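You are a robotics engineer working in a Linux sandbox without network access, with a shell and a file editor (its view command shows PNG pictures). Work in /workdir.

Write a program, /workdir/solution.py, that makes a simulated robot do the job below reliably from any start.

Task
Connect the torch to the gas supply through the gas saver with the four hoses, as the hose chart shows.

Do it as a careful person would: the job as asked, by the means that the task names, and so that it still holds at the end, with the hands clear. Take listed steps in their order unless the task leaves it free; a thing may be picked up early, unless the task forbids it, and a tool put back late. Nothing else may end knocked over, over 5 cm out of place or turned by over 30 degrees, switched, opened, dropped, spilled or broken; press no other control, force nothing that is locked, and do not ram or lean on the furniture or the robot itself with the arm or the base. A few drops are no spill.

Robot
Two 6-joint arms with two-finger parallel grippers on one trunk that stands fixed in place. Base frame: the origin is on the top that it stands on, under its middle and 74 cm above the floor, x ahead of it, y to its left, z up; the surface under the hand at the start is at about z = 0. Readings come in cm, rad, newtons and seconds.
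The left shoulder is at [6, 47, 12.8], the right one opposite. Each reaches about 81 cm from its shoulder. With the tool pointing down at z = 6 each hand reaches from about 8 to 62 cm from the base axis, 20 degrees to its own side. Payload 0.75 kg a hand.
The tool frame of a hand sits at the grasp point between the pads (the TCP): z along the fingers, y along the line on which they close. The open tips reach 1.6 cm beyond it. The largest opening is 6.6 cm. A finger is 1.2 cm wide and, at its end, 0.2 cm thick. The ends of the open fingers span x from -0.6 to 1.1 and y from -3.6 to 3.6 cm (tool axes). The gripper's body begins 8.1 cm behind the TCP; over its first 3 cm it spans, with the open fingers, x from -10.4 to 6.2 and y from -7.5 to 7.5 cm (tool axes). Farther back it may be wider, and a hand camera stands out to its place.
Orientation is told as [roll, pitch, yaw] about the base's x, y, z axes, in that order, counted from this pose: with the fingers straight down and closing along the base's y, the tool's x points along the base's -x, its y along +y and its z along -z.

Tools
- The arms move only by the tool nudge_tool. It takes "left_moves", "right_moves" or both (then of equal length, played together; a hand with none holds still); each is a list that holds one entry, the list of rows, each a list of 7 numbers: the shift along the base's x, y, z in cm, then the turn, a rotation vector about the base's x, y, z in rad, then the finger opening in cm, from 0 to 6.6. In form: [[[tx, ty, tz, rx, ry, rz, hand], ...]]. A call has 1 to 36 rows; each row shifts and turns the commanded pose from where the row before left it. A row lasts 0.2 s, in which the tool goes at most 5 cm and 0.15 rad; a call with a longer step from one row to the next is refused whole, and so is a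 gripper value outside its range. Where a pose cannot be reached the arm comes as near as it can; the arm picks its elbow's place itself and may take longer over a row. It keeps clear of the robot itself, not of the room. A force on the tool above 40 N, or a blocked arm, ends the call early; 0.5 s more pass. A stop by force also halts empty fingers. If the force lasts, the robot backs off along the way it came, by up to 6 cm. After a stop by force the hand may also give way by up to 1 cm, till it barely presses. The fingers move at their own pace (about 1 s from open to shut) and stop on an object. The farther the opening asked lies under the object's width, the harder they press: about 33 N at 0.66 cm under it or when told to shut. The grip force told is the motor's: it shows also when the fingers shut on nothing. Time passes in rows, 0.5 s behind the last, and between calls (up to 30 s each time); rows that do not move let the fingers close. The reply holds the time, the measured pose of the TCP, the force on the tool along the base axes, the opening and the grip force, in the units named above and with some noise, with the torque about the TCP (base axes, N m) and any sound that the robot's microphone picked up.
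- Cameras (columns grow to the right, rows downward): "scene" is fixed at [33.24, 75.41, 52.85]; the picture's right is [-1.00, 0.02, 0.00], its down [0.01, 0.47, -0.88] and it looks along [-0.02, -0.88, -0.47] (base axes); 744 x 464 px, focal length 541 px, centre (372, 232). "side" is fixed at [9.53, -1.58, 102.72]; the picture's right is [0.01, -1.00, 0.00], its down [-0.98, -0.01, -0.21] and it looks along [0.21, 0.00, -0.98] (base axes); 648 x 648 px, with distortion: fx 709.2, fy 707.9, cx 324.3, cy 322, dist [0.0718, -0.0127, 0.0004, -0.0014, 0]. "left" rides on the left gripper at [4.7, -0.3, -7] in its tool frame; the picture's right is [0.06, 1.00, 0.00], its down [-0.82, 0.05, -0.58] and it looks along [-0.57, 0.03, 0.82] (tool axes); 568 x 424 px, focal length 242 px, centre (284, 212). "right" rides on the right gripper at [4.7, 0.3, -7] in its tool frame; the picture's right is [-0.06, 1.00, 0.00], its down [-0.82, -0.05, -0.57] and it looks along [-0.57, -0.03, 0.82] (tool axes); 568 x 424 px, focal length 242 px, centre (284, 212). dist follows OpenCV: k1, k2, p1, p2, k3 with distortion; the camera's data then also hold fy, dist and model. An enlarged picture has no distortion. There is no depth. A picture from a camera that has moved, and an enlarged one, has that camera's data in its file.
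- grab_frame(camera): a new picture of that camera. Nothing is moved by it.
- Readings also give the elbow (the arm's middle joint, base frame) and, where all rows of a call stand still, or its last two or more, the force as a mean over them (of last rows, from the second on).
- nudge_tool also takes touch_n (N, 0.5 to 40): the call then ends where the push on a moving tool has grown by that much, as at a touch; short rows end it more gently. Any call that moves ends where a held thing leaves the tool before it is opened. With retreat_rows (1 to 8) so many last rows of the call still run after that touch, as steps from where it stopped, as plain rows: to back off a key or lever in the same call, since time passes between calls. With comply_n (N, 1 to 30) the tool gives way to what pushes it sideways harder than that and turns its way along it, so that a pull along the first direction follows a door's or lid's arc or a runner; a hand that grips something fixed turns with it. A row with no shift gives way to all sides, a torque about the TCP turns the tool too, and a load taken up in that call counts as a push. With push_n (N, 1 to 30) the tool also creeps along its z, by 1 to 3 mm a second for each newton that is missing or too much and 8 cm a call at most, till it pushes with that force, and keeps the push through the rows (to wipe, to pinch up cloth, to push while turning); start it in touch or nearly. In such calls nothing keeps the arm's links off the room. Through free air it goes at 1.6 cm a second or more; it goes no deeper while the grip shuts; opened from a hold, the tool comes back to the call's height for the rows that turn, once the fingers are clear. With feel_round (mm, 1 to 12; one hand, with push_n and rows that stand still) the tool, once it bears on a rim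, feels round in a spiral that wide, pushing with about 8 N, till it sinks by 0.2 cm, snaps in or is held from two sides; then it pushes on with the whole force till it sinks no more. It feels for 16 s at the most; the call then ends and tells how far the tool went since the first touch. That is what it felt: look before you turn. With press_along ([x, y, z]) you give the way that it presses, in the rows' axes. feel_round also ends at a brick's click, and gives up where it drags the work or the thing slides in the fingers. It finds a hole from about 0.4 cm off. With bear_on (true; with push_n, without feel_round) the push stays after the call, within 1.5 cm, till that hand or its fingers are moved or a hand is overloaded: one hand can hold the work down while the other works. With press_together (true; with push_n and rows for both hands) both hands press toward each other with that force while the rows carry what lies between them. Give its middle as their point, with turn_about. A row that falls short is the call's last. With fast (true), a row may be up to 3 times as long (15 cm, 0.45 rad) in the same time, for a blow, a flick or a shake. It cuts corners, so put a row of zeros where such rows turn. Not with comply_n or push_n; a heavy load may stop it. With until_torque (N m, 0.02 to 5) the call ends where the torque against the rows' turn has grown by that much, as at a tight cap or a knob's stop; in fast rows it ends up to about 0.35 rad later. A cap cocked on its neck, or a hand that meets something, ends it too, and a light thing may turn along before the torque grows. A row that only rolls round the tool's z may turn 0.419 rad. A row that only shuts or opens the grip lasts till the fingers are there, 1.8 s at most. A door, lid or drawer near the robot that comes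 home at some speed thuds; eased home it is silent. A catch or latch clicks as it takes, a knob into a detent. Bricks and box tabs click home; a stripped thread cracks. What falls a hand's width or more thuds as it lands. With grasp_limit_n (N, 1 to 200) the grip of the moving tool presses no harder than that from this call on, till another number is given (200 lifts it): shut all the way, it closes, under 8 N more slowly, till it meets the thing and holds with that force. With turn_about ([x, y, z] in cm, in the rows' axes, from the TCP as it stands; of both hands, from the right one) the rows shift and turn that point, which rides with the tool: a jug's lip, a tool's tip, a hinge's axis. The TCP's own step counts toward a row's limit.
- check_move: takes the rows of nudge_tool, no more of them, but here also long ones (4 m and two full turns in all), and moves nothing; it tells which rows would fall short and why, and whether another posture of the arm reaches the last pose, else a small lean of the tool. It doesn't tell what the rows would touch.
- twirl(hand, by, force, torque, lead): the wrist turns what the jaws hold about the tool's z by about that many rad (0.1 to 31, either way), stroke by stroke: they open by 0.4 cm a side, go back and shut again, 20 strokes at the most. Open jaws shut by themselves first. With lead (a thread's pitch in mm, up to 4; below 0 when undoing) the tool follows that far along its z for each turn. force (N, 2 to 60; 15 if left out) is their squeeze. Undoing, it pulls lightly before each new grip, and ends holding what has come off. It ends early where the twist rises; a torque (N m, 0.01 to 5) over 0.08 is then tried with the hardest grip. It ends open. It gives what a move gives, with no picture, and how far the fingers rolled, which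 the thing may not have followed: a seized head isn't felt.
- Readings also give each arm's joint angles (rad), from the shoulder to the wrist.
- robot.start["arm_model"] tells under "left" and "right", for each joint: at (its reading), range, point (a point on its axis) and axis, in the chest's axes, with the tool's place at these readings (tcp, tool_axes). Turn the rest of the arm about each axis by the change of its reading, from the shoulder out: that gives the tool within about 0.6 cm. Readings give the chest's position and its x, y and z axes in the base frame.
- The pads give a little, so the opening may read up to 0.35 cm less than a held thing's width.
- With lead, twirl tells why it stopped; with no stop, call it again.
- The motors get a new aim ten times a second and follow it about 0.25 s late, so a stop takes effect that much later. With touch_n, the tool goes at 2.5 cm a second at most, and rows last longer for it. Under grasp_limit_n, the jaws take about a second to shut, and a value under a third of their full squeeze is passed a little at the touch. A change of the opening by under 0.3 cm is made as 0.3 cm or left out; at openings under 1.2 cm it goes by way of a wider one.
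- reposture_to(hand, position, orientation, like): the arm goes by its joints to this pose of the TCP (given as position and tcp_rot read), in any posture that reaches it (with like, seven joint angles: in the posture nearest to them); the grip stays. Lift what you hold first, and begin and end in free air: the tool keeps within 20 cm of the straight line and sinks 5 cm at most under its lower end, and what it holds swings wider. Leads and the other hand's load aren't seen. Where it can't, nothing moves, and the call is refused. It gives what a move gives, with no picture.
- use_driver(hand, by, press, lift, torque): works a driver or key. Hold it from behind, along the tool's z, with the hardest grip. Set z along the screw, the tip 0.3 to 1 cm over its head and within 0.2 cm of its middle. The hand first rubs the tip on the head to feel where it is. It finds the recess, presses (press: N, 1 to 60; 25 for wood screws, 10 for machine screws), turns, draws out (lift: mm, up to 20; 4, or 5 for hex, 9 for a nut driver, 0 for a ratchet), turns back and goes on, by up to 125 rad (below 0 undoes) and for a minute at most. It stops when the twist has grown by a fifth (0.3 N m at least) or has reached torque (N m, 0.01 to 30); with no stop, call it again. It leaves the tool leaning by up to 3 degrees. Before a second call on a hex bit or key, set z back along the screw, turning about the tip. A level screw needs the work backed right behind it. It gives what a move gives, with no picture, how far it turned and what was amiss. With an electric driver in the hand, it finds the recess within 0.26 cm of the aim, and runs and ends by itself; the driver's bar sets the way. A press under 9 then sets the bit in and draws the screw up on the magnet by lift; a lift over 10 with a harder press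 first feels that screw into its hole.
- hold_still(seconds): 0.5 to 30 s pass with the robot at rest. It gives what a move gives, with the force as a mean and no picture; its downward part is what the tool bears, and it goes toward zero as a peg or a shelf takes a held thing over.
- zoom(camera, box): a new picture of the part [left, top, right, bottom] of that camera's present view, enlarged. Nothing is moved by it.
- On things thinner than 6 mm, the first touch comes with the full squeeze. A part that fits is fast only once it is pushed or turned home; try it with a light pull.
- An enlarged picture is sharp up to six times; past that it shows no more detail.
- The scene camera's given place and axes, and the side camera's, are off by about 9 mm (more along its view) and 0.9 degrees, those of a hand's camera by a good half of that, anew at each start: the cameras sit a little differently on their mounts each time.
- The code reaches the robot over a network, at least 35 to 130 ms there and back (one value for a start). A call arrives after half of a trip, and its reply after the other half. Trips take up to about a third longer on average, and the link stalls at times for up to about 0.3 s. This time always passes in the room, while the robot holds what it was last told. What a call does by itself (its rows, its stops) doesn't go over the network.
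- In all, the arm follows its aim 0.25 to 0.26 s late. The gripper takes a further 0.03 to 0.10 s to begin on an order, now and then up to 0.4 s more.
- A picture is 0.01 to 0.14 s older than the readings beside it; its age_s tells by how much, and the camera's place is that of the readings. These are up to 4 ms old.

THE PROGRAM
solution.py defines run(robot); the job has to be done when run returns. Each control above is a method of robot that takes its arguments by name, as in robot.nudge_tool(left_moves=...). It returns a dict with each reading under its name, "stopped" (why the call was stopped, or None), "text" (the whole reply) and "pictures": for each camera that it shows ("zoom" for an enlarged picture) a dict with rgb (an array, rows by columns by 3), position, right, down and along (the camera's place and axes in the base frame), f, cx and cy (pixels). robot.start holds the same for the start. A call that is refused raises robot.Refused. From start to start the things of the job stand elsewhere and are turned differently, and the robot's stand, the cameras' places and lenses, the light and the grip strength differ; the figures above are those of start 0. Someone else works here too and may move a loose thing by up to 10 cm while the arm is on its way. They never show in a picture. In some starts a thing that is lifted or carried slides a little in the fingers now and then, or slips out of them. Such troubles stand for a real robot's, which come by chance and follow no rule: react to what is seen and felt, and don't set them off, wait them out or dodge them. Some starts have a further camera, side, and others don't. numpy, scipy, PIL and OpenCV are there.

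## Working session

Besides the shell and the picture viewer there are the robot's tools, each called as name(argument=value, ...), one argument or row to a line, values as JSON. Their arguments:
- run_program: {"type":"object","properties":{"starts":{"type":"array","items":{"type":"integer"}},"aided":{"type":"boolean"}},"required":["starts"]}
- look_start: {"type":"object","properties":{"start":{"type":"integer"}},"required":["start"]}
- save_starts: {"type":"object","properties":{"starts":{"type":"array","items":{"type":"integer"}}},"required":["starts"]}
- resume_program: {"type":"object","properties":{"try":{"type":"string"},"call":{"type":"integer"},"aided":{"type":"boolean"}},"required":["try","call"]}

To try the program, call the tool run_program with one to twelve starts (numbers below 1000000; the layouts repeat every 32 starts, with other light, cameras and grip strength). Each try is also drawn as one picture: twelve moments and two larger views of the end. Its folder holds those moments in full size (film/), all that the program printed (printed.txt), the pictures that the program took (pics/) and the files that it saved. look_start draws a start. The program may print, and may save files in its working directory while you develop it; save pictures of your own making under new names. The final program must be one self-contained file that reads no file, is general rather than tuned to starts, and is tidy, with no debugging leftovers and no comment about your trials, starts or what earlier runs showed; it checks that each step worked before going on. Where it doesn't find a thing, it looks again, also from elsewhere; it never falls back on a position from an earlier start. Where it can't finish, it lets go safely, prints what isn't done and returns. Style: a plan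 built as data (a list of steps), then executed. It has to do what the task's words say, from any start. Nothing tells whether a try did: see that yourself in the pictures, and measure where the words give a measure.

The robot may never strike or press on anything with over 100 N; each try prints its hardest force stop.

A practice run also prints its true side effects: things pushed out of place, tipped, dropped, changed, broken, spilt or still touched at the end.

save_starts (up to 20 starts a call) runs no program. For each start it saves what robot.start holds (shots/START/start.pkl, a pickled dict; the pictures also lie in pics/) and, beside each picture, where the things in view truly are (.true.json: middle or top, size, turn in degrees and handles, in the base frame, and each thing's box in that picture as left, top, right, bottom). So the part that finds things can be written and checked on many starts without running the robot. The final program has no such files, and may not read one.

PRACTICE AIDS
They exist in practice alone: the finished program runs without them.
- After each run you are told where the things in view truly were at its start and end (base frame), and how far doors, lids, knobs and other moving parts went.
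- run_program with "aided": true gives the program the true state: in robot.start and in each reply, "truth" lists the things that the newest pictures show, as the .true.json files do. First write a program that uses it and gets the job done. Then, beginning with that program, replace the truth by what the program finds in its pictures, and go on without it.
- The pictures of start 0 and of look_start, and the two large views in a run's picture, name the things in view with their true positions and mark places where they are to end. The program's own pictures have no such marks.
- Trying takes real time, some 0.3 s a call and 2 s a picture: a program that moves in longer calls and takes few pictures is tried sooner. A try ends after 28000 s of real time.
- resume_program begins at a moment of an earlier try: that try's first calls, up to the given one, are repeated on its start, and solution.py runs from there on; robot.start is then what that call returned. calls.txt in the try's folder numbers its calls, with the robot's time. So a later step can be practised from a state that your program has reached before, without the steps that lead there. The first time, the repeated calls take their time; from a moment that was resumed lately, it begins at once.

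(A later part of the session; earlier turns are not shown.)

```bash
cd /workdir && wc -l prog/*.py && cat build.sh && cat prog/0_base.py prog/3_hand.py
```

```text
  179 prog/0_base.py
  121 prog/1_find.py
  187 prog/2_fit.py
  201 prog/3_hand.py
  296 prog/4_bench.py
  304 prog/5_work.py
  108 prog/6_plan.py
   66 prog/9_debug.py
 1462 total
#!/bin/bash
cd /workdir
if [ "$1" = final ]; then cat prog/[0-8]*.py | grep -v '#dbg$' | grep -v '^ *note(' > solution.py; else cat prog/[0-9]*.py > solution.py; fi
python -m py_compile solution.py && wc -l solution.py; date
"""Connects the torch to the gas supply through the gas saver with the four hoses.

The hand cameras find the sockets and the plugs and follow each hose from end to end. Each plug is taken by its
hexagon, brought before its socket by sight, felt into the bore and pushed till it clicks. Lengths are in cm.
"""
import itertools
from dataclasses import dataclass, field, replace
from functools import cached_property, partial
from typing import Callable

import cv2
import numpy as np
from scipy.ndimage import gaussian_filter1d
from scipy.optimize import least_squares
from scipy.spatial.transform import Rotation

X, Y, Z = np.eye(3)

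# The pairs of sockets from left to right, and which of them the hose chart joins, like colour to like.
PORTS = ('supply', 'gas saver IN', 'gas saver OUT', 'torch')
CHART = (('supply', 'gas saver IN'), ('gas saver OUT', 'torch'))
COLOURS = ('red', 'blue')

# A plug's frame lies in the middle of its coloured hexagon, a socket's in its face; x runs the way the plug goes in.
HEX_R, BODY_END, NUT_END, TIP_END, FERRULE_R, FERRULE_END, HOSE_R = 1.0, 1.05, 1.95, 3.35, 0.56, -2.25, 0.4
BORE_R, RING_R, BARREL_R, COLLAR_R, COLLAR_FRONT, COLLAR_BACK = 0.445, 0.513, 1.02, 1.145, 0.36, 1.15
PLUG_HEIGHT, SOCKET_HEIGHT, SUPPLY_HEIGHT = 0.87, 4.5, 15.5
HOME_DEPTH, LATCHED_DEPTH = 1.35, 1.2
HOSE_LENGTH, HOSE_STEP = {'red': 28.7, 'blue': 46.3}, 0.7

# How red, green and blue change from a part to what lies beside it.
TINT = {'red': np.array([0.63, -1.0, 0.37]), 'blue': np.array([-0.7, 0.0, 0.7])}
BRASS, LIGHT, ANY = np.array([0.5, 0.5, -1.0]), np.ones(3) / 3, np.zeros(3)

TOOL_DOWN = np.diag([-1.0, 1.0, -1.0])
PINCH = np.array([0.35, 0.0, 1.0])
TILT, TRAVEL_HEIGHT = 0.3, 12.5
WRIST_BACK, ARM_LINK, ARM_REACH, WALL_BEYOND_ROW = 20.0, 30.2, 59.5, 22.5
WRIST_ROLL, SHOULDER_GIVE, TRUNK_SLOPE = 2.8, 0.14, 0.28


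class Setback(Exception):
    """A step did not work out and has to be begun anew."""


# ---------------------------------------------------------------- geometry

def norm(v):
    return np.linalg.norm(v, axis=-1)


def unit(v):
    return v / np.maximum(norm(v)[..., None], 1e-9)


def turn(vector):
    return Rotation.from_rotvec(vector).as_matrix()


def turn_of(R):
    return Rotation.from_matrix(R).as_rotvec()


def swing(a, b):
    """The shortest turn that takes the direction a to the direction b."""
    across = np.cross(a, b)
    return turn(unit(across) * np.arctan2(norm(across), a @ b))


def distances(points, others):
    """How far each point lies from the nearest of the others, seen from above."""
    return norm(points[:, None, :2] - others[:, :2]).min(1, initial=99.0)


def tool(heading, tilt, roll=0.0):
    """The tool's axes with the fingers tilted forward along a heading and rolled about it."""
    return turn(Z * heading) @ turn(X * roll) @ turn(-Y * tilt) @ TOOL_DOWN


def grid(xs, ys, zs):
    return np.stack(np.meshgrid(xs, ys, zs), -1).reshape(-1, 3).astype(float)


class Pose:
    def __init__(self, p=(0, 0, 0), R=np.eye(3)):
        self.p, self.R = np.array(p, float), np.array(R, float)

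    def __matmul__(self, other):
        return Pose(self.p + self.R @ other.p, self.R @ other.R)

    def inverse(self):
        return Pose(-self.p @ self.R, self.R.T)

    def out(self, points):
        return self.p + points @ self.R.T

    def local(self, points):
        return (points - self.p) @ self.R

    def shifted(self, step):
        return Pose(self.p + step, self.R)

    def turned(self, R, about):
        return Pose(about + R @ (self.p - about), R @ self.R)

    def drawn_back(self, length):
        return self.shifted(-length * self.R[:, 2])

    def level(self):
        return Pose(self.p, turn(Z * self.heading))

    @property
    def axis(self):
        return self.R[:, 0]

    @property
    def heading(self):
        return np.arctan2(self.R[1, 0], self.R[0, 0])


def heading_along(point, way):
    return Pose(point, turn(Z * np.arctan2(way[1], way[0])))


def pinching(thing, tilt, roll=0.0):
    """The hand's pose when it holds a thing between its pads."""
    R = tool(thing.heading, tilt, roll)
    return Pose(thing.p - R @ PINCH, R)


# ---------------------------------------------------------------- pictures

def eye_of(picture):
    axes = np.array([picture['right'], picture['down'], picture['along']]).T
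    return Pose(picture['position'], Rotation.from_matrix(axes).as_matrix())


class View:
    def __init__(self, picture, eye, balance):
        self.rgb = (np.asarray(picture['rgb']) * balance).astype(np.float32)
        self.eye, self.f, self.centre = eye, picture['f'], np.array([picture['cx'], picture['cy']])

    @cached_property
    def paints(self):
        """How red, blue and brassy each pixel is, from 0 to 1, and how light."""
        r, g, b = np.moveaxis(cv2.GaussianBlur(self.rgb, (0, 0), 0.6), 2, 0)
        redness = (r - np.maximum(g, b)) / (r + 20)
        red = np.clip((redness - 0.25) / 0.15, 0, 1)
        blue = np.clip(((b - np.maximum(r, g)) / (b + 20) - 0.12) / 0.12, 0, 1)
        brass = np.clip(((np.minimum(r, g) - b) / (g + 20) - 0.1) / 0.12, 0, 1) * np.clip((0.55 - redness) / 0.12, 0, 1)
        glare = np.clip((g - 190) / 30, 0, 0.7)
        return {'red': red, 'blue': blue, 'brass': np.maximum(brass, glare), 'light': (r + g + b) / 3}

    def project(self, points):
        q = self.eye.local(points)
        return self.centre + self.f * q[..., :2] / np.maximum(q[..., 2:], 0.1)

    def ray(self, uv):
        return self.eye.R @ np.append((uv - self.centre) / self.f, 1)

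    def depth(self, point):
        return self.eye.local(point)[2]

    def at_height(self, point, height):
        """The point at that height that lies in the same line of sight."""
        return self.eye.p + (point - self.eye.p) * (height - self.eye.p[2]) / (point[..., 2:] - self.eye.p[2])

    def shows(self, uv, margin=2):
        return ((uv > margin) & (uv < np.array(self.rgb.shape[1::-1]) - margin)).all(-1)

    def sample(self, uv, image):
        flat = (uv - 0.5).astype(np.float32).reshape(-1, 1, 2)
        parts = [cv2.remap(image, part, None, cv2.INTER_LINEAR, borderMode=cv2.BORDER_REPLICATE)
                 for part in np.array_split(flat, 1 + len(flat) // 30000)]
        return np.concatenate(parts).reshape(uv.shape[:-1] + image.shape[2:])

    def paint(self, name, points):
        uv = self.project(points)
        return self.sample(uv, self.paints[name]) * self.shows(uv, 0)


# ---------------------------------------------------------------- a hand

class Arm:
    STIFFNESS = np.array([82.0, 220.0, 258.0, 46.0, 148.0, 11.0])

    def __init__(self, model, chest):
        self.used = [k for k, (low, high) in enumerate(model['range']) if high > low]
        self.at = np.array(model['at'])[self.used]
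        self.points = chest.out(np.array(model['point'])[self.used])
        self.axes = unit(np.array(model['axis'])[self.used] @ chest.R.T)
        self.shoulder = self.points[1]

    def elbow(self, wrist):
        half = (wrist - self.shoulder) / 2
        upward = unit(np.cross(half, np.cross(Z, half)))
        return self.shoulder + half + np.sqrt(max(ARM_LINK ** 2 - half @ half, 0)) * upward

    def jacobian(self, joints, point):
        """How each joint shifts and turns a point of the hand."""
        moved, columns = Pose(), []
        for on_axis, axis, angle in zip(self.points, self.axes, np.array(joints)[self.used] - self.at):
            columns.append(np.r_[np.cross(moved.R @ axis, point - moved.out(on_axis)), moved.R @ axis])
            moved = moved @ Pose().turned(turn(axis * angle), on_axis)
        return np.transpose(columns)


class Hand:
    OPEN = 6.6

    def __init__(self, robot, name):
        start = robot.start
        self.robot, self.name, self.side = robot, name, {'left': 1, 'right': -1}[name]
        self.arm = Arm(start['arm_model'][name], Pose(start['chest position'], np.transpose(start['chest axes'])))
        self.offset, self.clicks = np.zeros(3), 0
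        self.read(start)
        self.aim, self.origin, self.grip = self.reading, self.reading, self.OPEN
        self.wall = self.side * self.arm.shoulder[1] + 3
        self.mount = self.reading.inverse() @ eye_of(start['pictures'][name])
        self.askew, self.lens, self.balance, self.calibrated = Pose(), self.mount, np.ones(3), False

    def read(self, reply):
        own = {key.split('_', 1)[1]: value for key, value in reply.items() if key.startswith(self.name + '_')}
        axes = Rotation.from_euler('xyz', own['tcp_rot']).as_matrix() @ TOOL_DOWN
        self.reading = Pose(self.offset + own['position'], axes)
        self.stopped = bool(reply.get('stopped'))
        self.force = np.array(own['contact_force'] if self.stopped else own.get('mean force', own['contact_force']))
        self.opening, self.joints = own['opening'], own['joint angles']
        self.listen(reply)

    def listen(self, reply):
        self.clicks += sum(line.startswith('heard') and ('snap' in line or 'click' in line) for line in reply['text'].split('\n'))

    def correct(self, step):
        """Adds a step to this hand's readings from now on."""
        self.offset += step
        self.arm.points += step
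        self.wall += self.side * step[1]
        self.reading, self.aim = self.reading.shifted(step), self.aim.shifted(step)

    @property
    def pose(self):
        return self.reading @ self.askew

    @property
    def aimed(self):
        return self.aim @ self.askew

    def room(self, pose):
        """How far the arm stays from the ends of its reach and roll, from the trunk and from the wall."""
        wrist = (pose @ self.askew.inverse()).drawn_back(WRIST_BACK).p
        arm, elbow = wrist - self.arm.shoulder, self.arm.elbow(wrist + max(0, TRAVEL_HEIGHT - pose.p[2]) * Z)
        roll = np.arctan2(-pose.R[0, 1], pose.R[1, 1]) - np.arctan2(arm[1], arm[0])
        return min(ARM_REACH - norm(arm), 20 * (WRIST_ROLL - abs(roll)), arm[0] + TRUNK_SLOPE * self.side * arm[1],
                   3 * (self.wall - self.side * elbow[1]))

    def look(self, point=None, width=None):
        """The whole picture, or an enlarged part of that width round a point."""
        if point is None:
            reply = self.robot.grab_frame(camera=self.name)
        else:
            whole = self.robot.start['pictures'][self.name]
            size, q = np.array(whole['rgb'].shape[1::-1]), (self.pose @ self.lens).local(point)
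            scale = whole['f'] / max(q[2], 1)
            box = size * np.clip(width * scale / size[0], 1 / 6, 1)
            corner = np.clip([whole['cx'], whole['cy']] + scale * q[:2] - box / 2, 0, size - box)
            reply = self.robot.zoom(camera=self.name, box=np.r_[corner, corner + box].tolist())
        picture = reply['pictures'][self.name if point is None else 'zoom']
        self.listen(reply)
        if 'heard' in reply['text']: note('HEARD IN LOOK', reply['text'][:300])  #dbg
        self.reading = eye_of(picture).shifted(self.offset) @ self.mount.inverse()
        return View(picture, self.pose @ self.lens, self.balance)

    def play(self, rows, **options):
        """Runs rows. Tells whether they all ran as given; where not, the aim is taken from the reading."""
        for first in range(0, len(rows), 36):
            part = [[*map(float, row), self.grip] for row in rows[first:first + 36]]
            reply = self.robot.nudge_tool(**{self.name + '_moves': [part]}, **options)
            self.read(reply)
            trace_call(self, part, options, reply)  #dbg
            if self.stopped or 'out of reach' in reply['text']:
                self.aim = self.reading
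                return False
            if 'push_n' in options:
                self.aim = self.adding(-self.force, self.reading.p, self.reading)
        return True

    def move(self, *goals, grip=None, pace=3.0, rest=1, **options):
        self.grip, rows = self.grip if grip is None else grip, []
        for goal in goals:
            goal = goal @ self.askew.inverse()
            step = np.r_[goal.p - self.aim.p, turn_of(goal.R @ self.aim.R.T)]
            count = int(max(norm(step[:3]) / pace, norm(step[3:]) / 0.12)) + 1
            rows += [step / count] * count
            self.aim = goal
        return self.play(rows + [np.zeros(6)] * rest, **options)

    def go(self, *goals, **how):
        """Moves through free air and checks that the hand got there."""
        if self.move(*goals, **how) or not self.stopped and self.move(goals[-1], **how):
            return
        if self.stopped or norm(self.pose.p - goals[-1].p) > 2.5:
            raise Setback(f'the {self.name} hand did not get to its place')

    def travel(self, goal, grip, pace=3.0):
        """Goes over everything on the table to a goal, and straight down to it."""
        up, over = (pose.shifted(max(0, TRAVEL_HEIGHT - pose.p[2]) * Z) for pose in (self.aimed, goal))
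        if up.p[2] > self.aimed.p[2] + 0.5:
            self.move(up, pace=pace, rest=0)
        self.go(over, goal, grip=grip, pace=pace)

    def hover(self, thing, tilt):
        """Goes to where the camera shows a thing that is to be taken, and the hose behind it."""
        grasp = pinching(thing, tilt)
        self.travel(grasp.shifted(10 * Z - np.clip(self.room(grasp), 0, 2.5) * thing.level().axis), 4.5)

    def set_grip(self, grip):
        self.move(grip=grip, rest=6)

    def with_lag(self, goal):
        """The aim that brings the hand to a goal if it trails its aim as it does now."""
        return Pose(goal.p + self.aim.p - self.reading.p, self.aim.R @ self.reading.R.T @ goal.R)

    def run_up(self, aim, way):
        """Comes to an aim along a way, each joint turning as it will further on, so that friction acts alike each time."""
        J = self.arm.jacobian(self.joints, self.reading.p)
        rates = np.linalg.lstsq(J, np.r_[way, 0, 0, 0], rcond=None)[0]
        slack = -J @ (np.sign(rates) * np.maximum(0.025 - 1.5 * np.abs(rates), 0))
        far = Pose(aim.p + slack[:3] - (1.5 + max(0, slack[:3] @ way)) * way, turn(slack[3:]) @ aim.R)
        self.go(far, far, aim.shifted(-0.8 * way), aim.shifted(-0.4 * way), aim, pace=1.5)

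    def adding(self, force, point, aim):
        """The aim that adds a force at a point of the hand and leaves the hand where it is."""
        torques = self.arm.jacobian(self.joints, point)[:3].T @ force / 100
        step = self.arm.jacobian(self.joints, self.reading.p) @ (torques / self.arm.STIFFNESS)
        aim, pivot = Pose(aim.p + step[:3], turn(step[3:]) @ aim.R), self.arm.points[0]
        ahead, now = (unit((pose.p - pivot) * [1, 1, 0]) for pose in (aim, self.reading))
        give = np.cross(now, ahead)[2]
        return aim.turned(turn(Z * (np.clip(give, -SHOULDER_GIVE, SHOULDER_GIVE) - give)), pivot)

    def lookout(self, tilt, out=14.0, height=52.0, ahead=17.0, inward=0.0):
        R = tool(-self.side * inward, tilt)
        return Pose(np.array([ahead, out * self.side, height]) + WRIST_BACK * R[:, 2], R)

    def park(self):
        rest = self.lookout(0.1, out=30.0, height=50.0, ahead=27.0)
        if norm(self.pose.p - rest.p) > 3 or self.grip < self.OPEN:
            self.travel(rest, self.OPEN)
            self.aim = self.reading

    def let_go(self):
        """Puts what the hand still holds back where it was taken, and takes the hand out of the way."""
        if self.grip == 0 and self.opening > 0.3 and self.pose.p[2] > 3.5:
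            back = self.pose.shifted(-4 * X)
            over = [pose.shifted((TRAVEL_HEIGHT - pose.p[2]) * Z) for pose in (back, self.origin)]
            self.move(back, *over, self.origin.shifted(4 * Z), pace=1.5)
            self.move(self.origin.shifted(0.2 * Z), pace=0.5, touch_n=8)
        if self.grip == 0:
            self.set_grip(3.2)
        self.park()

    def learn_camera(self):
        """Takes the camera's white from the grey table, and its place on the hand from the fingertips."""
        best = (self.pose, 0.0)
        for tilt in (0.0, 0.22, 0.44):
            self.travel(self.lookout(tilt), self.OPEN)
            view = self.look()
            if tilt == 0:
                self.balance = self.balance * 130 / np.median(view.rgb[:140].reshape(-1, 3), 0)

            def model(_):
                return finger_edges(self.opening)

            fingers, met = fit(view, slide(view, self.pose, model, 1.5, 1.5), model, (5, 3, 3), (1, 1, 1, 150, 150, 100))
            best = max(best, (self.pose.inverse() @ fingers, met), key=lambda result: result[1])
        self.park()
        if best[1] < 0.65:
            raise Setback(f'the {self.name} camera does not show the fingertips')
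        self.lens, self.calibrated = self.lens.shifted(-best[0].p), True
        note(self.name, 'fingers', best[0].p, best[1])
```

```bash
cd /workdir && cat prog/4_bench.py
```

```text
# ---------------------------------------------------------------- what is on the bench

@dataclass(eq=False)
class Socket:
    port: str
    colour: str
    poses: dict = field(default_factory=dict)
    state: str = 'empty'
    attempts: int = 0
    missed_at: np.ndarray = None

    def __str__(self):
        return f'the {self.colour} socket of the {self.port}'

    def pose(self, hand=None):
        """Its pose as that hand measured it, else as the other did."""
        return self.poses.get(hand, next(iter(self.poses.values())))

    def plug_at(self, depth, hand=None):
        return self.pose(hand) @ Pose((depth - TIP_END) * X)

    def roll_for(self, hand):
        """The least roll about the socket's axis that leaves a hand room to push; past 0.5 it has none."""
        pushing = self.plug_at(HOME_DEPTH + 1.5, hand)
        rolls = -hand.side * np.arange(7) / 10
        return next((roll for roll in rolls if hand.room(pinching(pushing, TILT, roll)) > 3.3), rolls[-1])

    def hands(self):
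        """The hands that can work here with ease, the better one first."""
        ranked = sorted(self.poses, key=lambda hand: abs(self.roll_for(hand)))
        return ranked[:1] + [hand for hand in ranked[1:] if abs(self.roll_for(hand)) < 0.35]


@dataclass(eq=False)
class End:
    """One end of a hose: its plug, the socket that holds it, and the hose's path and seams from here on."""
    colour: str
    pose: Pose
    socket: Socket = None
    path: np.ndarray = None
    seams: np.ndarray = None
    other: 'End' = None
    hidden: bool = False

    def outline(self):
        """Points along the plug and the hose, each with the radius that the tapering fingers must keep from it."""
        plug = np.c_[self.pose.out(grid(np.arange(-2, 4), 0, 0)), [FERRULE_R, HEX_R, HEX_R, HEX_R, HEX_R, HOSE_R]]
        return np.r_[plug, np.c_[self.path, HOSE_R + 0.35 * np.maximum(self.path[:, 2] - 1, 0)]]

    def dips(self, other):
        """The places on this hose's path where it passes under another hose."""
        near = norm(self.path[:, None, :2] - other.path[:, :2]) < 1.2
        return np.flatnonzero(near.any(1) & (self.seams > 0.15 + 1.3 * (near * other.seams).max(1)))

    def wraps(self, other, socket):
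        """Whether this plug, on its way to a socket, would pass over a hose that lies upon its own."""
        way = np.linspace(self.path[0], socket.plug_at(-2).out(FERRULE_END * X), 30)
        return self.dips(other).size > 0 and distances(other.outline(), way).min() < 1


def held_up(view, path, ends):
    """A path that was traced on the table, at about the height at which the sockets at its ends hold the hose."""
    along = HOSE_STEP * np.arange(len(path))[:, None]
    share = sum(np.exp(-(length / 16) ** 2) for length, end in zip((along, along[::-1]), ends) if end.socket)
    return view.at_height(path, HOSE_R + (SOCKET_HEIGHT - HOSE_R) * np.minimum(share, 1))


def side_gap(spot, outline):
    """How far to either side of a spot the table is free for the fingers."""
    x, y, _ = spot.local(outline[:, :3]).T
    return np.min(np.hypot(1.5 * np.maximum(np.abs(x + 0.2) - 0.9, 0), y) - outline[:, 3], initial=9.0)


class Bench:
    def __init__(self, hands):
        self.hands, self.ends, self.checked, self.tugged = hands, [], set(), np.zeros((0, 3))
        self.sockets = {(port, colour): Socket(port, colour) for port in PORTS for colour in COLOURS}

    def partner(self, socket):
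        link = next(link for link in CHART if socket.port in link)
        return self.sockets[link[1 - link.index(socket.port)], socket.colour]

    def face_line(self, points):
        """How far ahead the row of sockets stands at the points' y."""
        row = np.array(sorted((socket.pose().p for socket in self.sockets.values() if socket.poses), key=lambda p: p[1]))
        return np.interp(points[..., 1], row[:, 1], row[:, 0])

    def in_the_way(self, pose):
        """Whether the fingers would meet the row of sockets, or the body of the hand the supply."""
        tips, body = pose.out(grid(-0.4, [-2, 2], 1.0)), pose.out(grid([-10.8, 7], [-3, 0, 3], -9.8))
        ahead, aside, _ = (body - np.mean([self.sockets['supply', colour].pose().p for colour in COLOURS], 0)).T
        at_supply = (np.abs(aside) < 8.5) & (ahead > 1.0) & (body[:, 2] < SUPPLY_HEIGHT + 0.5)
        return (tips[:, 0] > self.face_line(tips) - 0.6).any() or at_supply.any()

    def find_sockets(self, hand):
        """Picks out the row from afar, measures each socket from close by, and learns from both how askew the hand is."""
        row, far_view, far_reading = self.row_from_afar(hand)
        seen = []
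        for socket, pose in row:
            near = self.measure_socket(hand, socket.colour, pose) if hand.side * pose.p[1] > -10 else None
            if near:
                seen.append((socket, pose, hand.reading, hand.pose.inverse() @ near))
            elif hand.side * pose.p[1] > -4:
                raise Setback(f'{socket} could not be measured')

        def misses(askew):
            eye = far_reading @ Pose(R=turn(askew)) @ hand.lens
            return np.ravel([unit(eye.local(reading.out(turn(askew) @ near.p))) - unit(far_view.eye.local(far.p))
                             for _, far, reading, near in seen] + [0.1 * askew])

        hand.askew = Pose(R=turn(least_squares(misses, np.zeros(3)).x))
        for socket, _, reading, near in seen:
            pose = reading @ hand.askew @ near
            socket.poses[hand] = Pose(pose.p, swing(X, pose.axis))
            note(hand.name, socket, show(socket.poses[hand]))
        note('askew', np.degrees(turn_of(hand.askew.R)))
        hand.wall = max(hand.wall, hand.side * row[0][0].pose(hand).p[1] + WALL_BEYOND_ROW)
        hand.park()
        self.reconcile()

    def reconcile(self):
        """Makes the two hands agree on the places of the sockets that both have measured."""
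        left, right = self.hands
        gaps = [socket.poses[left].p - socket.poses[right].p for socket in self.sockets.values() if len(socket.poses) == 2]
        for hand in self.hands if gaps else ():
            step = -hand.side * np.mean(gaps, 0) * [0.5, 0.5, 0]
            hand.correct(step)
            for socket in self.sockets.values():
                if hand in socket.poses:
                    socket.poses[hand] = socket.poses[hand].shifted(step)

    def row_from_afar(self, hand):
        """The sockets that a hand sees, named by counting pairs from its own end of the row."""
        for tilt, inward, height in ((0.46, 0, 52), (0.46, 0.3, 52), (0.62, 0.15, 48), (0.36, 0.15, 52), (0.5, -0.25, 52)):
            hand.travel(hand.lookout(tilt, height=height, inward=inward), hand.OPEN)
            view = hand.look()
            pairs = sorted(search_pairs(view), key=lambda pair: -hand.side * pair['red'].p[1])[:3]
            middles = np.array([(pair['red'].p + pair['blue'].p) / 2 for pair in pairs])
            if len(pairs) == 3 and np.ptp(middles[:, 0]) < 7 and norm(middles[0] - middles[1]) > norm(middles[1] - middles[2]):
                row = [(self.sockets[port, colour], pair[colour]) for port, pair in zip(PORTS[::hand.side], pairs) for colour in COLOURS]
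                return sorted(row, key=lambda item: -hand.side * item[1].p[1]), view, hand.reading
        raise Setback(f'the {hand.name} camera does not show the row of sockets')

    @staticmethod
    def measure_socket(hand, colour, pose):
        """Comes nearer to a socket in two steps and gives its pose, or None."""
        model = partial(socket_edges, colour=colour)
        for back, up, reach in ((12, 8, 5.0), (6.5, 2.5, 2.5)):
            places = [pinching(pose.shifted([-back * share, 0, up]), tilt, -roll * hand.side)
                      for share in (1, 0.8) for tilt in (0.4, 0.3, 0.2) for roll in np.arange(6) / 10]
            place = max(places, key=lambda goal: min(hand.room(goal), 2))
            if hand.room(place) < 0:
                return None
            hand.go(place)
            view = hand.look(pose.p, 2 * reach + 5)
            fits = [fit(view, slide(view, hit, model, 0.5, 1.2), model, (8, 5, 3, 3), (1, 1, 1, 100, 20, 20))
                    for _, hit in search_sockets(view, colour, pose.p, (reach + 1, reach), 0.12)[:4]]
            pose, met = max(fits, key=lambda result: result[1], default=(pose, 0))
            note('   socket hits', [round(f[1], 2) for f in fits], show(pose))
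            if met < 0.4:
                return None
            pose = Pose(view.at_height(pose.p, SOCKET_HEIGHT) if reach > 3 else pose.p)
        view = hand.look(pose.p, 5)
        pose, met = fit(view, slide(view, pose, model, 0.4, 1.2), model, (10, 8, 5, 3, 3), (0, 0, 0, 100, 5, 5))
        note('   socket fit', met)
        return pose if met > 0.55 else None

    def survey(self):
        """Finds the plugs and the hoses; looks again from elsewhere while one is missing."""
        def in_sight(ends):
            return sum(1 - end.hidden / 2 for end in ends)

        self.ends = []
        for lean, out, height in ((0.0, 14, 52), (0.05, 22, 50), (0.1, 14, 44)):
            ends = []
            ways = [way for hand in self.hands for way in self.trace(hand, lean, out, height)]
            for cost, a, b, path, breaks in sorted(ways, key=lambda way: way[0]):
                alike = [end for end in ends if end.colour == a.colour]
                taken = any(norm(end.pose.p - new.pose.p) < 2.5 for end in alike for new in (a, b))
                shared = max(((distances(path, end.path) < 1.5).mean() for end in alike), default=0)
                if len(alike) < 4 and not taken and shared < (0.45 if b.hidden else 0.8):
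                    a.path, a.seams, a.other, b.path, b.seams, b.other = path, breaks, b, path[::-1], breaks[::-1], a
                    ends += [a, b]
                    note('   hose', a.colour, round(cost, 1), *[e.socket.port if e.socket else np.r_[e.pose.p[:2], np.degrees(e.pose.heading)].round() for e in (a, b)], 'hidden' * b.hidden)
            self.ends = max(ends, self.ends, key=in_sight)
            if in_sight(ends) == len(self.sockets):
                return
        if not self.ends:
            raise Setback('no hose is seen')

    def trace(self, hand, lean, out, height):
        """The ways from plug to plug along the hoses that a hand's camera shows, as (cost, end, end, path, seams)."""
        views = []
        for tilt in (0.0, 0.22, 0.44):
            hand.travel(hand.lookout(tilt + lean, out, height), hand.OPEN)
            views.append(hand.look())
        hand.park()
        for colour in COLOURS:
            ends = self.plugs_in(views, hand, colour)
            targets = [Pose(views[1].at_height(end.pose.out(FERRULE_END * X), PLUG_HEIGHT), end.pose.R) @ Pose(-FERRULE_END * X)
                       for end in ends]
            for end, target in zip(ends, targets):
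                for cost, path, j in follow_hose(views, colour, target, targets):
                    if j is None:
                        ferrule = heading_along(path[-1] * [1, 1, 0] + PLUG_HEIGHT * Z, path[-1] - path[-4])
                        far = End(colour, ferrule @ Pose(-FERRULE_END * X), hidden=True)
                    else:
                        far, cost = ends[j], cost - 0.05 * hand.side * path[:, 1].mean()
                    if far is not end and (far.socket or far.hidden or not end.socket):
                        yield cost, end, far, held_up(views[1], path, (end, far)), seams(views, colour, path)

    def plugs_in(self, views, hand, colour):
        ends = [End(colour, socket.plug_at(HOME_DEPTH, hand), socket) for socket in self.sockets.values()
                if socket.colour == colour and socket.state != 'empty']
        hits = [(score, pose, view) for view in views for score, pose in search(
            view, plug_likeness, colour, np.array([36, 0, PLUG_HEIGHT]), (28, 58), np.arange(24) * np.pi / 12, 0.33, 0.5 * Z)]
        for _, pose, view in sorted(hits, key=lambda hit: -hit[0]):
            if pose.p[0] < self.face_line(pose.p) + 8 and all(norm(pose.p - view.at_height(end.pose.p, PLUG_HEIGHT)) > 2.2 for end in ends):
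                ends.append(End(colour, pose))
        return ends

    def end_for(self, socket):
        """The loose end that belongs in a socket, or None."""
        partner = self.partner(socket)
        loose = [end for end in self.ends if end.colour == socket.colour and not end.socket]
        if partner.state != 'empty':
            return next((end for end in loose if end.other.socket is partner), None)
        free = [end for end in loose if not end.other.socket and end.pose.p[1] > end.other.pose.p[1]]
        links = [link for link in CHART if all(self.sockets[port, socket.colour].state == 'empty' for port in link)]
        if len(free) != len(links):
            return None
        free.sort(key=lambda end: -end.pose.p[1] - end.other.pose.p[1])
        end = free[next(k for k, link in enumerate(links) if socket.port in link)]
        return end if socket.pose().p[1] > partner.pose().p[1] else end.other

    def serves(self, end, port):
        """Whether a hose is, or is to be, plugged into a port."""
        socket = self.sockets[port, end.colour]
        due = self.end_for(socket) if socket.state == 'empty' else None
        return any(own.socket is socket or own is due for own in (end, end.other))

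    def others(self, end):
        return [other for other in self.ends if other not in (end, end.other)]

    def snag(self, end, socket):
        """By how many points of its path a plug has to be drawn back, lest its hose hook round one of the other link."""
        hooks = [other for other in self.others(end)
                 if not self.serves(other, socket.port) and (end.wraps(other, socket) or other.dips(end).size)]
        return max((k + 9 for other in hooks for k in end.dips(other) if k < len(end.path) - 24), default=0)

    def joined(self, socket):
        return any(end.socket is socket and end.other.socket is self.partner(socket) for end in self.ends)

    def crowding(self, end, spot, needed, above=0.0):
        """By how much other hoses and the plugs in the sockets are too near to a spot on this hose."""
        hoses = [other.outline() for other in self.others(end)]
        plugs = [np.c_[socket.pose().out(grid(-np.arange(10), 0, 0)), np.linspace(2.7, 1.3, 10)]
                 for socket in self.sockets.values() if socket.state != 'empty']
        outline = np.concatenate([np.zeros((0, 4)), *hoses, *plugs])
        return max(0, needed - side_gap(spot, outline[outline[:, 2] > above]))

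    def hold_for(self, plug, socket):
        """The hand and the tilt that serve to take a plug and to put it into a socket, or None."""
        choices = [(min(hand.room(pinching(plug, tilt)), 2.5) - 9 * abs(tilt - TILT) - 4 * abs(socket.roll_for(hand)), hand, tilt)
                   for hand in socket.hands() for tilt in TILT + np.array([0, -0.06, 0.06, -0.12, 0.12])
                   if abs(plug.heading) < 1.4 and hand.room(pinching(plug, tilt)) > 0 and not self.in_the_way(pinching(plug, tilt))]
        return max(choices, key=lambda choice: choice[0])[1:] if choices else None

    def course(self, socket):
        """About where the hose will run from a socket to its partner."""
        a, b = (end.plug_at(HOME_DEPTH).out(FERRULE_END * X) for end in (socket, self.partner(socket)))
        depth, angle = HOSE_LENGTH[socket.colour] / 2 - 0.28 * norm(a - b), np.linspace(0, np.pi, 30)[:, None]
        loop = (a + b) / 2 + np.cos(angle) * (a - b) / 2 - depth * np.abs(np.sin(angle)) ** 0.8 * X
        return np.r_[[a + 2.5 * X], loop]

    def burden(self, socket):
        """How ill it suits to serve this socket next: its plug is hard to get at, or its hose would cover or tangle others."""
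        if socket.state != 'empty':
            return socket.attempts - 5
        end = self.end_for(socket)
        if end is None:
            return socket.attempts + 20

        def under(plug, course):
            return np.clip((5 - distances(plug.pose.out(grid([0, 2.5], 0, 0)), course).min()) / 2.5, 0, 1)

        loose = [plug for plug in self.others(end) if not plug.socket]
        covers = sum(under(plug, self.course(socket)[:None if end.other.socket else 11]) for plug in loose)
        uncovers = sum(under(end, self.course(other)[:17]) for other in self.sockets.values()
                       if other.state == 'empty' and other not in (socket, self.partner(socket)))
        buried = any(distances(end.path[[k for k in end.dips(plug) if k < 20]], plug.path[:24]).min(initial=9) < 1.5 for plug in loose)
        tangles = max(2 * buried, 3.2 * any(end.wraps(plug, socket) for plug in loose), 9 * bool(self.snag(end, socket)))
        awkward = 2 * min(self.crowding(end, end.pose, 1.9), 1) + end.hidden + (self.hold_for(end.pose, socket) is None) / 2
        return socket.attempts + 3 * covers - uncovers + tangles + awkward
```

```bash
cd /workdir && cat prog/5_work.py
```

```text
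# ---------------------------------------------------------------- handling the hoses

def crowded(view, plug):
    """Whether the close picture shows something where a finger has to go down, or a hose that lies over the plug."""
    beside = [plug.level().out(grid(np.linspace(-0.8, 0.6, 8), side * np.array([1.3, 1.45, 1.6]), -0.3)) for side in (-1, 1)]
    upon = [plug.level().out(points) for points in (grid([1.35, 1.55, 1.75], [-0.4, 0, 0.4], 0.87), grid([2.5, 2.8, 3.1], 0, 0.3))]
    return (max(sum(view.paint(name, zone) for name in (*COLOURS, 'brass')).mean() for zone in beside) > 0.3
            or max(sum(view.paint(name, zone) for name in COLOURS).mean() for zone in upon) > 0.3)


def take_plug(bench, hand, end, tilt, socket):
    """Takes a plug by its hexagon and lifts it clear. Gives its pose in the hand, or None where it is hemmed in."""
    plug, colour = end.pose, end.colour
    hand.hover(plug, tilt)
    view = hand.look(plug.p, 14)
    found = search_near(view, plug_likeness, colour, plug, 2.6, 0.25)
    if found is None and socket.attempts % 2 == 0:
        raise Setback(f'the {colour} plug is not where it was seen')
    if found is None:
        return None
    plug, met = fit_plug(view, found, colour, 0.5)
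    note('   hover', show(plug), met, 'moved', plug.p - end.pose.p)
    shift = (plug.p - end.pose.p) * [1, 1, 0]
    end.pose, end.path = plug.level(), end.path + shift
    missed = socket.missed_at is not None and norm(socket.missed_at - plug.p) < 1.5
    hemmed = missed or met < 0.8 or crowded(view, plug) or bench.crowding(end, end.pose, 1.3, above=1.8) > 0
    note('   hemmed', missed, crowded(view, plug), bench.crowding(end, end.pose, 1.3, above=1.8))
    if met < 0.4 or abs(plug.axis[2]) > 0.28 or hemmed and socket.attempts % 3 != 2:
        return None
    socket.missed_at = plug.p
    for height, grip in ((3.0, 3.6), (1.3, 2.9)):
        hand.go(hand.with_lag(pinching(plug, tilt).shifted(height * Z)), grip=grip, pace=1.5, touch_n=18)
        plug, met = fit_plug(hand.look(plug.p, 8), plug, colour, 0.8)
        note('   down', show(plug), met, hand.pose.local(plug.p))
        if met < 0.4:
            raise Setback(f'the {colour} plug is no longer where it lay')
    hand.go(hand.with_lag(pinching(plug, tilt)), pace=0.7, touch_n=18)
    for _ in range(2):
        if norm(hand.pose.local(plug.p) - PINCH) > 0.15:
            hand.go(hand.with_lag(pinching(plug, tilt)), touch_n=18)
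    note('   at', hand.pose.local(plug.p), hand.force)
    hand.origin = hand.aimed
    hand.set_grip(0)
    if not 1.35 < hand.opening < 2.15:
        raise Setback(f'the fingers did not close on the {colour} plug alone')
    held, tip, socket.missed_at = hand.pose.inverse() @ plug, plug.out(TIP_END * X), None
    overhung = min(bench.crowding(end, plug.level().shifted(3 * plug.axis), 2.5), 2.5, hand.room(hand.pose))
    clear = hand.aimed.shifted(1.2 * Z - max(0, overhung, tip[0] + 2.5 - bench.face_line(tip)) * X)
    hand.origin = clear.shifted(-1.2 * Z)
    hand.go(hand.aimed.shifted(1.2 * Z), clear, clear.shifted(5.5 * Z), pace=1.5)
    return Pose(held.p * [1, 0, 1], held.R)


@dataclass
class Tug:
    """A hand's hold on a hose, at the k-th point of its path, and how it turns and shifts that spot."""
    cost: float
    hand: Hand
    tilt: float
    k: int
    spot: Pose
    angle: float = 0.0
    shift: np.ndarray = None

    def moved(self, pose):
        return pose.turned(turn(Z * self.angle), self.spot.p).shifted(self.shift)


def hose_holds(bench, end, places, sign):
    """The ways to take a hose at some places of its path, facing its plug or, with sign -1, facing away from it."""
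    for k in places:
        spot = heading_along(end.path[k], sign * (end.path[k - 2] - end.path[k + 2]))
        cost = 3 * bench.crowding(end, spot, 1.8) + 0.03 * k + 2.5 * (norm(bench.tugged - spot.p) < 2).sum()
        for hand, tilt in itertools.product(bench.hands, (0.3, 0.45, 0.15, 0.0, -0.2, -0.35)):
            grasp = pinching(spot, tilt)
            if abs(spot.heading) < 1.9 and hand.room(grasp) > 0.5 and not bench.in_the_way(grasp):
                yield Tug(cost + abs(tilt - TILT) - 0.1 * min(hand.room(grasp), 5), hand, tilt, k, spot)


def tugs(bench, end, socket, snag):
    """The tugs that would bring a plug elsewhere: carrying it by the hose close behind it, or dragging it from afar."""
    path, near_row = end.path, bench.in_the_way(pinching(end.pose.shifted(3 * X), TILT))
    shifts = [length * turn(Z * np.pi * k / 6) @ X for length in (4.5, 7, 10, 13) for k in range(12)]
    for places, sign in itertools.product(np.split(np.arange(max(2, snag - 5), len(path) - 18), [5, 15, 25]), (1, -1)):
        hold = min(hose_holds(bench, end, places, sign), key=lambda tug: tug.cost, default=None)
        if hold is None:
            continue
        spot, carried = hold.spot, hold.k < 7 and not snag
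        for angle, shift in itertools.product({0, carried * -np.clip(end.pose.heading, -1.4, 1.4)}, shifts):
            tug, backward = replace(hold, angle=angle, shift=shift), unit(shift) @ unit(spot.p - end.pose.p) > 0.7
            grasp = tug.moved(pinching(spot, tug.tilt))
            if tug.hand.room(grasp) < 0.5 or bench.in_the_way(grasp.shifted(2 * X)):
                continue
            if not (backward or carried and (not near_row or unit(shift)[0] < -0.7)):
                continue
            j = max(2, int(shift @ unit(spot.p - end.pose.p) / HOSE_STEP) - 4)
            plug = tug.moved(end.pose) if carried else heading_along(path[j], path[j - 2] - path[j + 2])
            plug = plug.shifted((PLUG_HEIGHT - plug.p[2]) * Z)
            taut = norm(spot.p + shift - path[-1]) > max(0.85 * HOSE_STEP * (len(path) - tug.k), norm(spot.p - path[-1]))
            unserved = any(bench.hold_for(plug.shifted(step * X), socket) is None for step in (-1, 1.5))
            brushing = max(bench.crowding(end, spot.shifted(share * shift), 0.8, above=1.8) for share in (0.3, 0.6, 1))
            tug.cost += ((10 if end.other.socket else 2) * taut + 4 * unserved + 3 * brushing + bench.crowding(end, plug, 3.5) + 0.08 * norm(shift)
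                         + abs(plug.heading) + 0.5 * max(0, snag - j) + (norm(bench.tugged - spot.p - shift) < 2).sum() - carried)
            yield tug


def pull_clear(bench, end, socket, snag):
    """Takes a hose and draws its plug to where a hand can get at it."""
    tug = min(tugs(bench, end, socket, snag), key=lambda tug: tug.cost, default=None)
    if tug is None:
        raise Setback(f'no hand gets at the {end.colour} hose')
    hand, tilt, spot, colour = tug.hand, tug.tilt, tug.spot, end.colour
    note('   tug', hand.name, tug.k, show(spot), tilt, tug.angle, tug.shift, tug.cost)
    bench.tugged = np.r_[bench.tugged, [spot.p, spot.p + tug.shift]]
    hand.hover(spot, tilt)
    view = hand.look(spot.p, 10)
    found = search_near(view, hose_likeness, colour, spot, 2.4, 0.4)
    if found is None:
        raise Setback(f'the {colour} hose does not lie free where it was seen')
    spot = fit_hose(view, found, colour, 0.4, 4.0)
    hand.go(hand.with_lag(pinching(spot, tilt).shifted(3 * Z)), grip=2.6, touch_n=18)
    tug.spot = spot = fit_hose(hand.look(spot.p, 6), spot, colour, 0.6, 2.0)
    hand.move(hand.with_lag(pinching(spot, tilt).shifted(-0.5 * Z)), pace=0.5, touch_n=6)
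    hand.origin = hand.aimed
    hand.set_grip(0)
    note('   hose grip', hand.opening, hand.pose.local(spot.p))
    if not 0.3 < hand.opening < 1.1:
        raise Setback(f'the fingers did not close on the {colour} hose alone')
    lifted = hand.pose.shifted(1.6 * Z)
    hand.move(lifted, pace=1.0)
    hand.move(tug.moved(lifted), pace=0.5, touch_n=15)
    note('   tugged', hand.pose.p - lifted.p, hand.force)
    hand.move(hand.aimed.shifted(-(0.9 + spot.p[2]) * Z), pace=0.5, touch_n=8)
    hand.set_grip(2.6)


def fit_socket(view, hand, socket, plug, colour, reach, firm=2000):
    """Measures a socket that a plug and the fingers partly hide. Gives its pose, or None."""
    def model(pose, eye):
        frame = pose.inverse()
        return open_to_view(socket_edges(eye, colour), eye, frame @ plug, frame @ hand.pose, hand.opening)

    seed = slide(view, socket, partial(model, socket), reach, reach / 2) if reach else socket
    socket, met = fit(view, seed, partial(model, seed), (8, 5, 3, 3), (3, 3, 3, 2000, firm, firm))
    note('      socket', show(socket), met)
    return socket if met > 0.5 else None


class Insertion:
    """A plug in a hand on its way into a socket."""

    def __init__(self, hand, held, socket):
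        self.hand, self.held, self.width, self.target = hand, held, hand.opening, socket
        self.colour, self.socket = socket.colour, socket.pose(hand)
        self.baseline, self.clicks = hand.force, hand.clicks

    @property
    def plug(self):
        return self.hand.pose @ self.held

    @property
    def tip(self):
        """The plug's tip in the socket's frame: depth, then the two ways across."""
        return self.socket.local(self.plug.out(TIP_END * X))

    @property
    def clicked(self):
        return self.hand.clicks > self.clicks

    @property
    def slant(self):
        return norm(np.cross(self.plug.axis, self.socket.axis))

    def lined_up(self, depth, R):
        """The hand's pose nearest to the axes R in which the plug is in line with the socket."""
        R = swing(R @ self.held.axis, self.socket.axis) @ R
        if not 0.08 < R[:, 2] @ self.socket.axis < 0.62:
            raise Setback(f'the {self.colour} plug has swung round in the fingers')
        return Pose(self.socket.out(depth * X) - R @ self.held.out(TIP_END * X), R)

    def see_plug(self, view):
        if self.hand.opening < self.width - 0.55:
            raise Setback(f'the {self.colour} plug slipped out of the fingers')
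        plug, met = fit(view, self.plug, partial(plug_edges, colour=self.colour), (6, 4, 3), (1, 1, 1, 10, 10, 10))
        if met < 0.7:
            plug, met = max((plug, met), fit_plug(view, self.plug, self.colour, 1.0), key=lambda result: result[1])
        self.met = met  #dbg
        if met < 0.4:
            raise Setback(f'the {self.colour} plug does not sit in the fingers as it should')
        self.held = self.hand.pose.inverse() @ plug

    def see(self, reach=0.0, firm=2000):
        """Measures the plug in the fingers and the socket in one picture. Tells whether the socket showed."""
        view = self.hand.look((self.plug.p + self.socket.p) / 2, 5 + 0.6 * norm(self.plug.p - self.socket.p))
        self.see_plug(view)
        socket = fit_socket(view, self.hand, self.socket, self.plug, self.colour, reach, firm)
        self.socket = socket or self.socket
        note('   see', 'tip', self.tip, 'ang', np.degrees(self.socket.R.T @ self.plug.axis)[1:].round(1), 'met', round(self.met, 2), 'held', self.held.p, 'tilt', self.hand.pose.R[0, 2], 'o', self.hand.opening, 'F', self.hand.force)
        return socket is not None

    def bring(self):
        """Carries the plug to a short way before the socket and measures the socket's axis from there."""
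        hand = self.hand
        self.see_plug(hand.look(self.plug.p, 6))
        stance = tool(self.socket.heading, TILT, self.target.roll_for(hand))
        hand.travel(self.lined_up(-3.0, stance), grip=0, pace=2.0)
        for reach, firm in ((1.2, 2000), (0.4, 20)):
            seen = self.see(reach, firm)
            hand.run_up(hand.with_lag(self.lined_up(-2.2, stance)), self.socket.axis)
        if not self.see(0.3, 20) and not seen:
            raise Setback(f'{self.target} is hidden')
        self.target.poses[hand] = self.socket

    def line_up(self):
        hand = self.hand
        for _ in range(4):
            for _ in range(7):
                hand.run_up(hand.with_lag(self.lined_up(-0.35, hand.pose.R)), self.socket.axis)
                note('      up', self.tip)
                if norm(self.tip[1:]) < 0.06:
                    break
            if norm(self.tip[1:]) > 0.35:
                raise Setback(f'something holds the {self.colour} plug off its way')
            if self.see() and norm(self.tip[1:]) < 0.08 and self.slant < 0.015 and self.tip[0] > -0.6:
                break
        self.baseline, self.clicks = hand.force, hand.clicks

    def enter(self):
        """Sets the tip before the bore and feels it in."""
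        for width in (1.5, 2.0, 2.5, 2.5):
            self.bring()
            self.line_up()
            self.hand.play([np.zeros(6)] * 3, push_n=5, feel_round=width, press_along=self.socket.axis.tolist())
            self.see()
            if self.tip[0] > 0.2 and norm(self.tip[1:]) < 0.6 * self.tip[0]:
                return
            self.hand.go(self.hand.pose.shifted(-3 * self.socket.axis), pace=0.7)
        raise Setback(f'the {self.colour} plug did not find the bore')

    def press(self, push):
        """Sets the push along the socket's axis, with no force across it, and keeps the plug straight."""
        hand, tip = self.hand, self.plug.out(TIP_END * X)
        wanted = self.baseline * (push > 0) - push * self.socket.axis
        straight = hand.aimed.turned(swing(self.plug.axis, self.socket.axis), tip)
        hand.move(hand.adding(hand.force - wanted, tip, straight), pace=0.3, rest=3)
        note('      press', push, 'tip', self.tip, 'ang', np.degrees(self.socket.R.T @ self.plug.axis)[1:].round(1), 'F', hand.force, 'o', hand.opening, self.clicked)

    def push_home(self, watching=True):
        """Pushes harder by steps till the plug clicks or the hand has gone all the way; then eases off and lets go."""
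        self.target.state, limit = 'entered', HOME_DEPTH + (0.3 if watching else 1.0)
        try:
            for push in (2, 6, 10, 14, 18, 21, 24, 27, 30, 34, 38):
                pushing = (self.baseline - self.hand.force) @ self.socket.axis
                if self.clicked or self.tip[0] > limit or pushing > 28 or norm(self.hand.force) > 33:
                    break
                self.press(push)
                if watching and push in (2, 10, 18, 24) and not self.clicked:
                    self.see()
        finally:
            self.press(0)
            note('RESULT', self.target, self.clicked, self.tip)
            self.hand.set_grip(3.6)


def inspect(hand, socket):
    """Looks from close by whether a socket's plug is home, only entered or missing. Gives the plug's pose."""
    for back in (3.5, 5.5, 8.0):
        expected = socket.plug_at(HOME_DEPTH - 0.2, hand)
        hand.travel(pinching(expected, TILT, socket.roll_for(hand)).drawn_back(back), 4.5)
        view = hand.look(expected.out(1.3 * X), 8)
        plug, met = fit_plug(view, expected, socket.colour, 1.2)
        note('   inspect', socket, met, expected.local(plug.p))
        if met < 0.45 or norm(expected.local(plug.out(TIP_END * X))[1:]) > 1.3:
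            continue
        mouth = fit_socket(view, hand, socket.pose(hand), plug, socket.colour, 1.0)
        if mouth is None:
            continue
        eye, nut = mouth.local(view.eye.p), mouth.local(plug.out(NUT_END * X))
        on_axis = eye + (nut - eye) * (eye[1:] @ (eye - nut)[1:]) / norm((eye - nut)[1:]) ** 2
        depth = on_axis[0] + TIP_END - NUT_END
        note('   DEPTH', depth, on_axis, nut)
        if depth > 0.2 and norm(on_axis[1:]) < 0.4:
            socket.state, socket.poses[hand] = 'home' if depth > LATCHED_DEPTH else 'entered', mouth
            return plug
    socket.state = 'empty'
    raise Setback(f'{socket} holds no plug')


def push_again(hand, socket, plug):
    """Takes a plug that sticks in the bore just behind its hexagon, where the fingers cannot slide, and pushes on."""
    for back in (1.8, 0.0, 0.0):
        grasp = pinching(plug @ Pose(-1.9 * X), TILT, socket.roll_for(hand))
        hand.go(hand.with_lag(grasp.drawn_back(back)), grip=3.0, pace=1.0)
        plug, met = fit_plug(hand.look(plug.p, 8), plug, socket.colour, 0.6)
        note('   again', met, hand.pose.local(plug.p))
        if met < 0.4:
            raise Setback(f'the plug in {socket} is no longer seen')
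    unloaded = hand.force
    hand.set_grip(0)
    work = Insertion(hand, hand.pose.inverse() @ plug, socket)
    work.baseline = unloaded
    work.push_home(watching=False)
```

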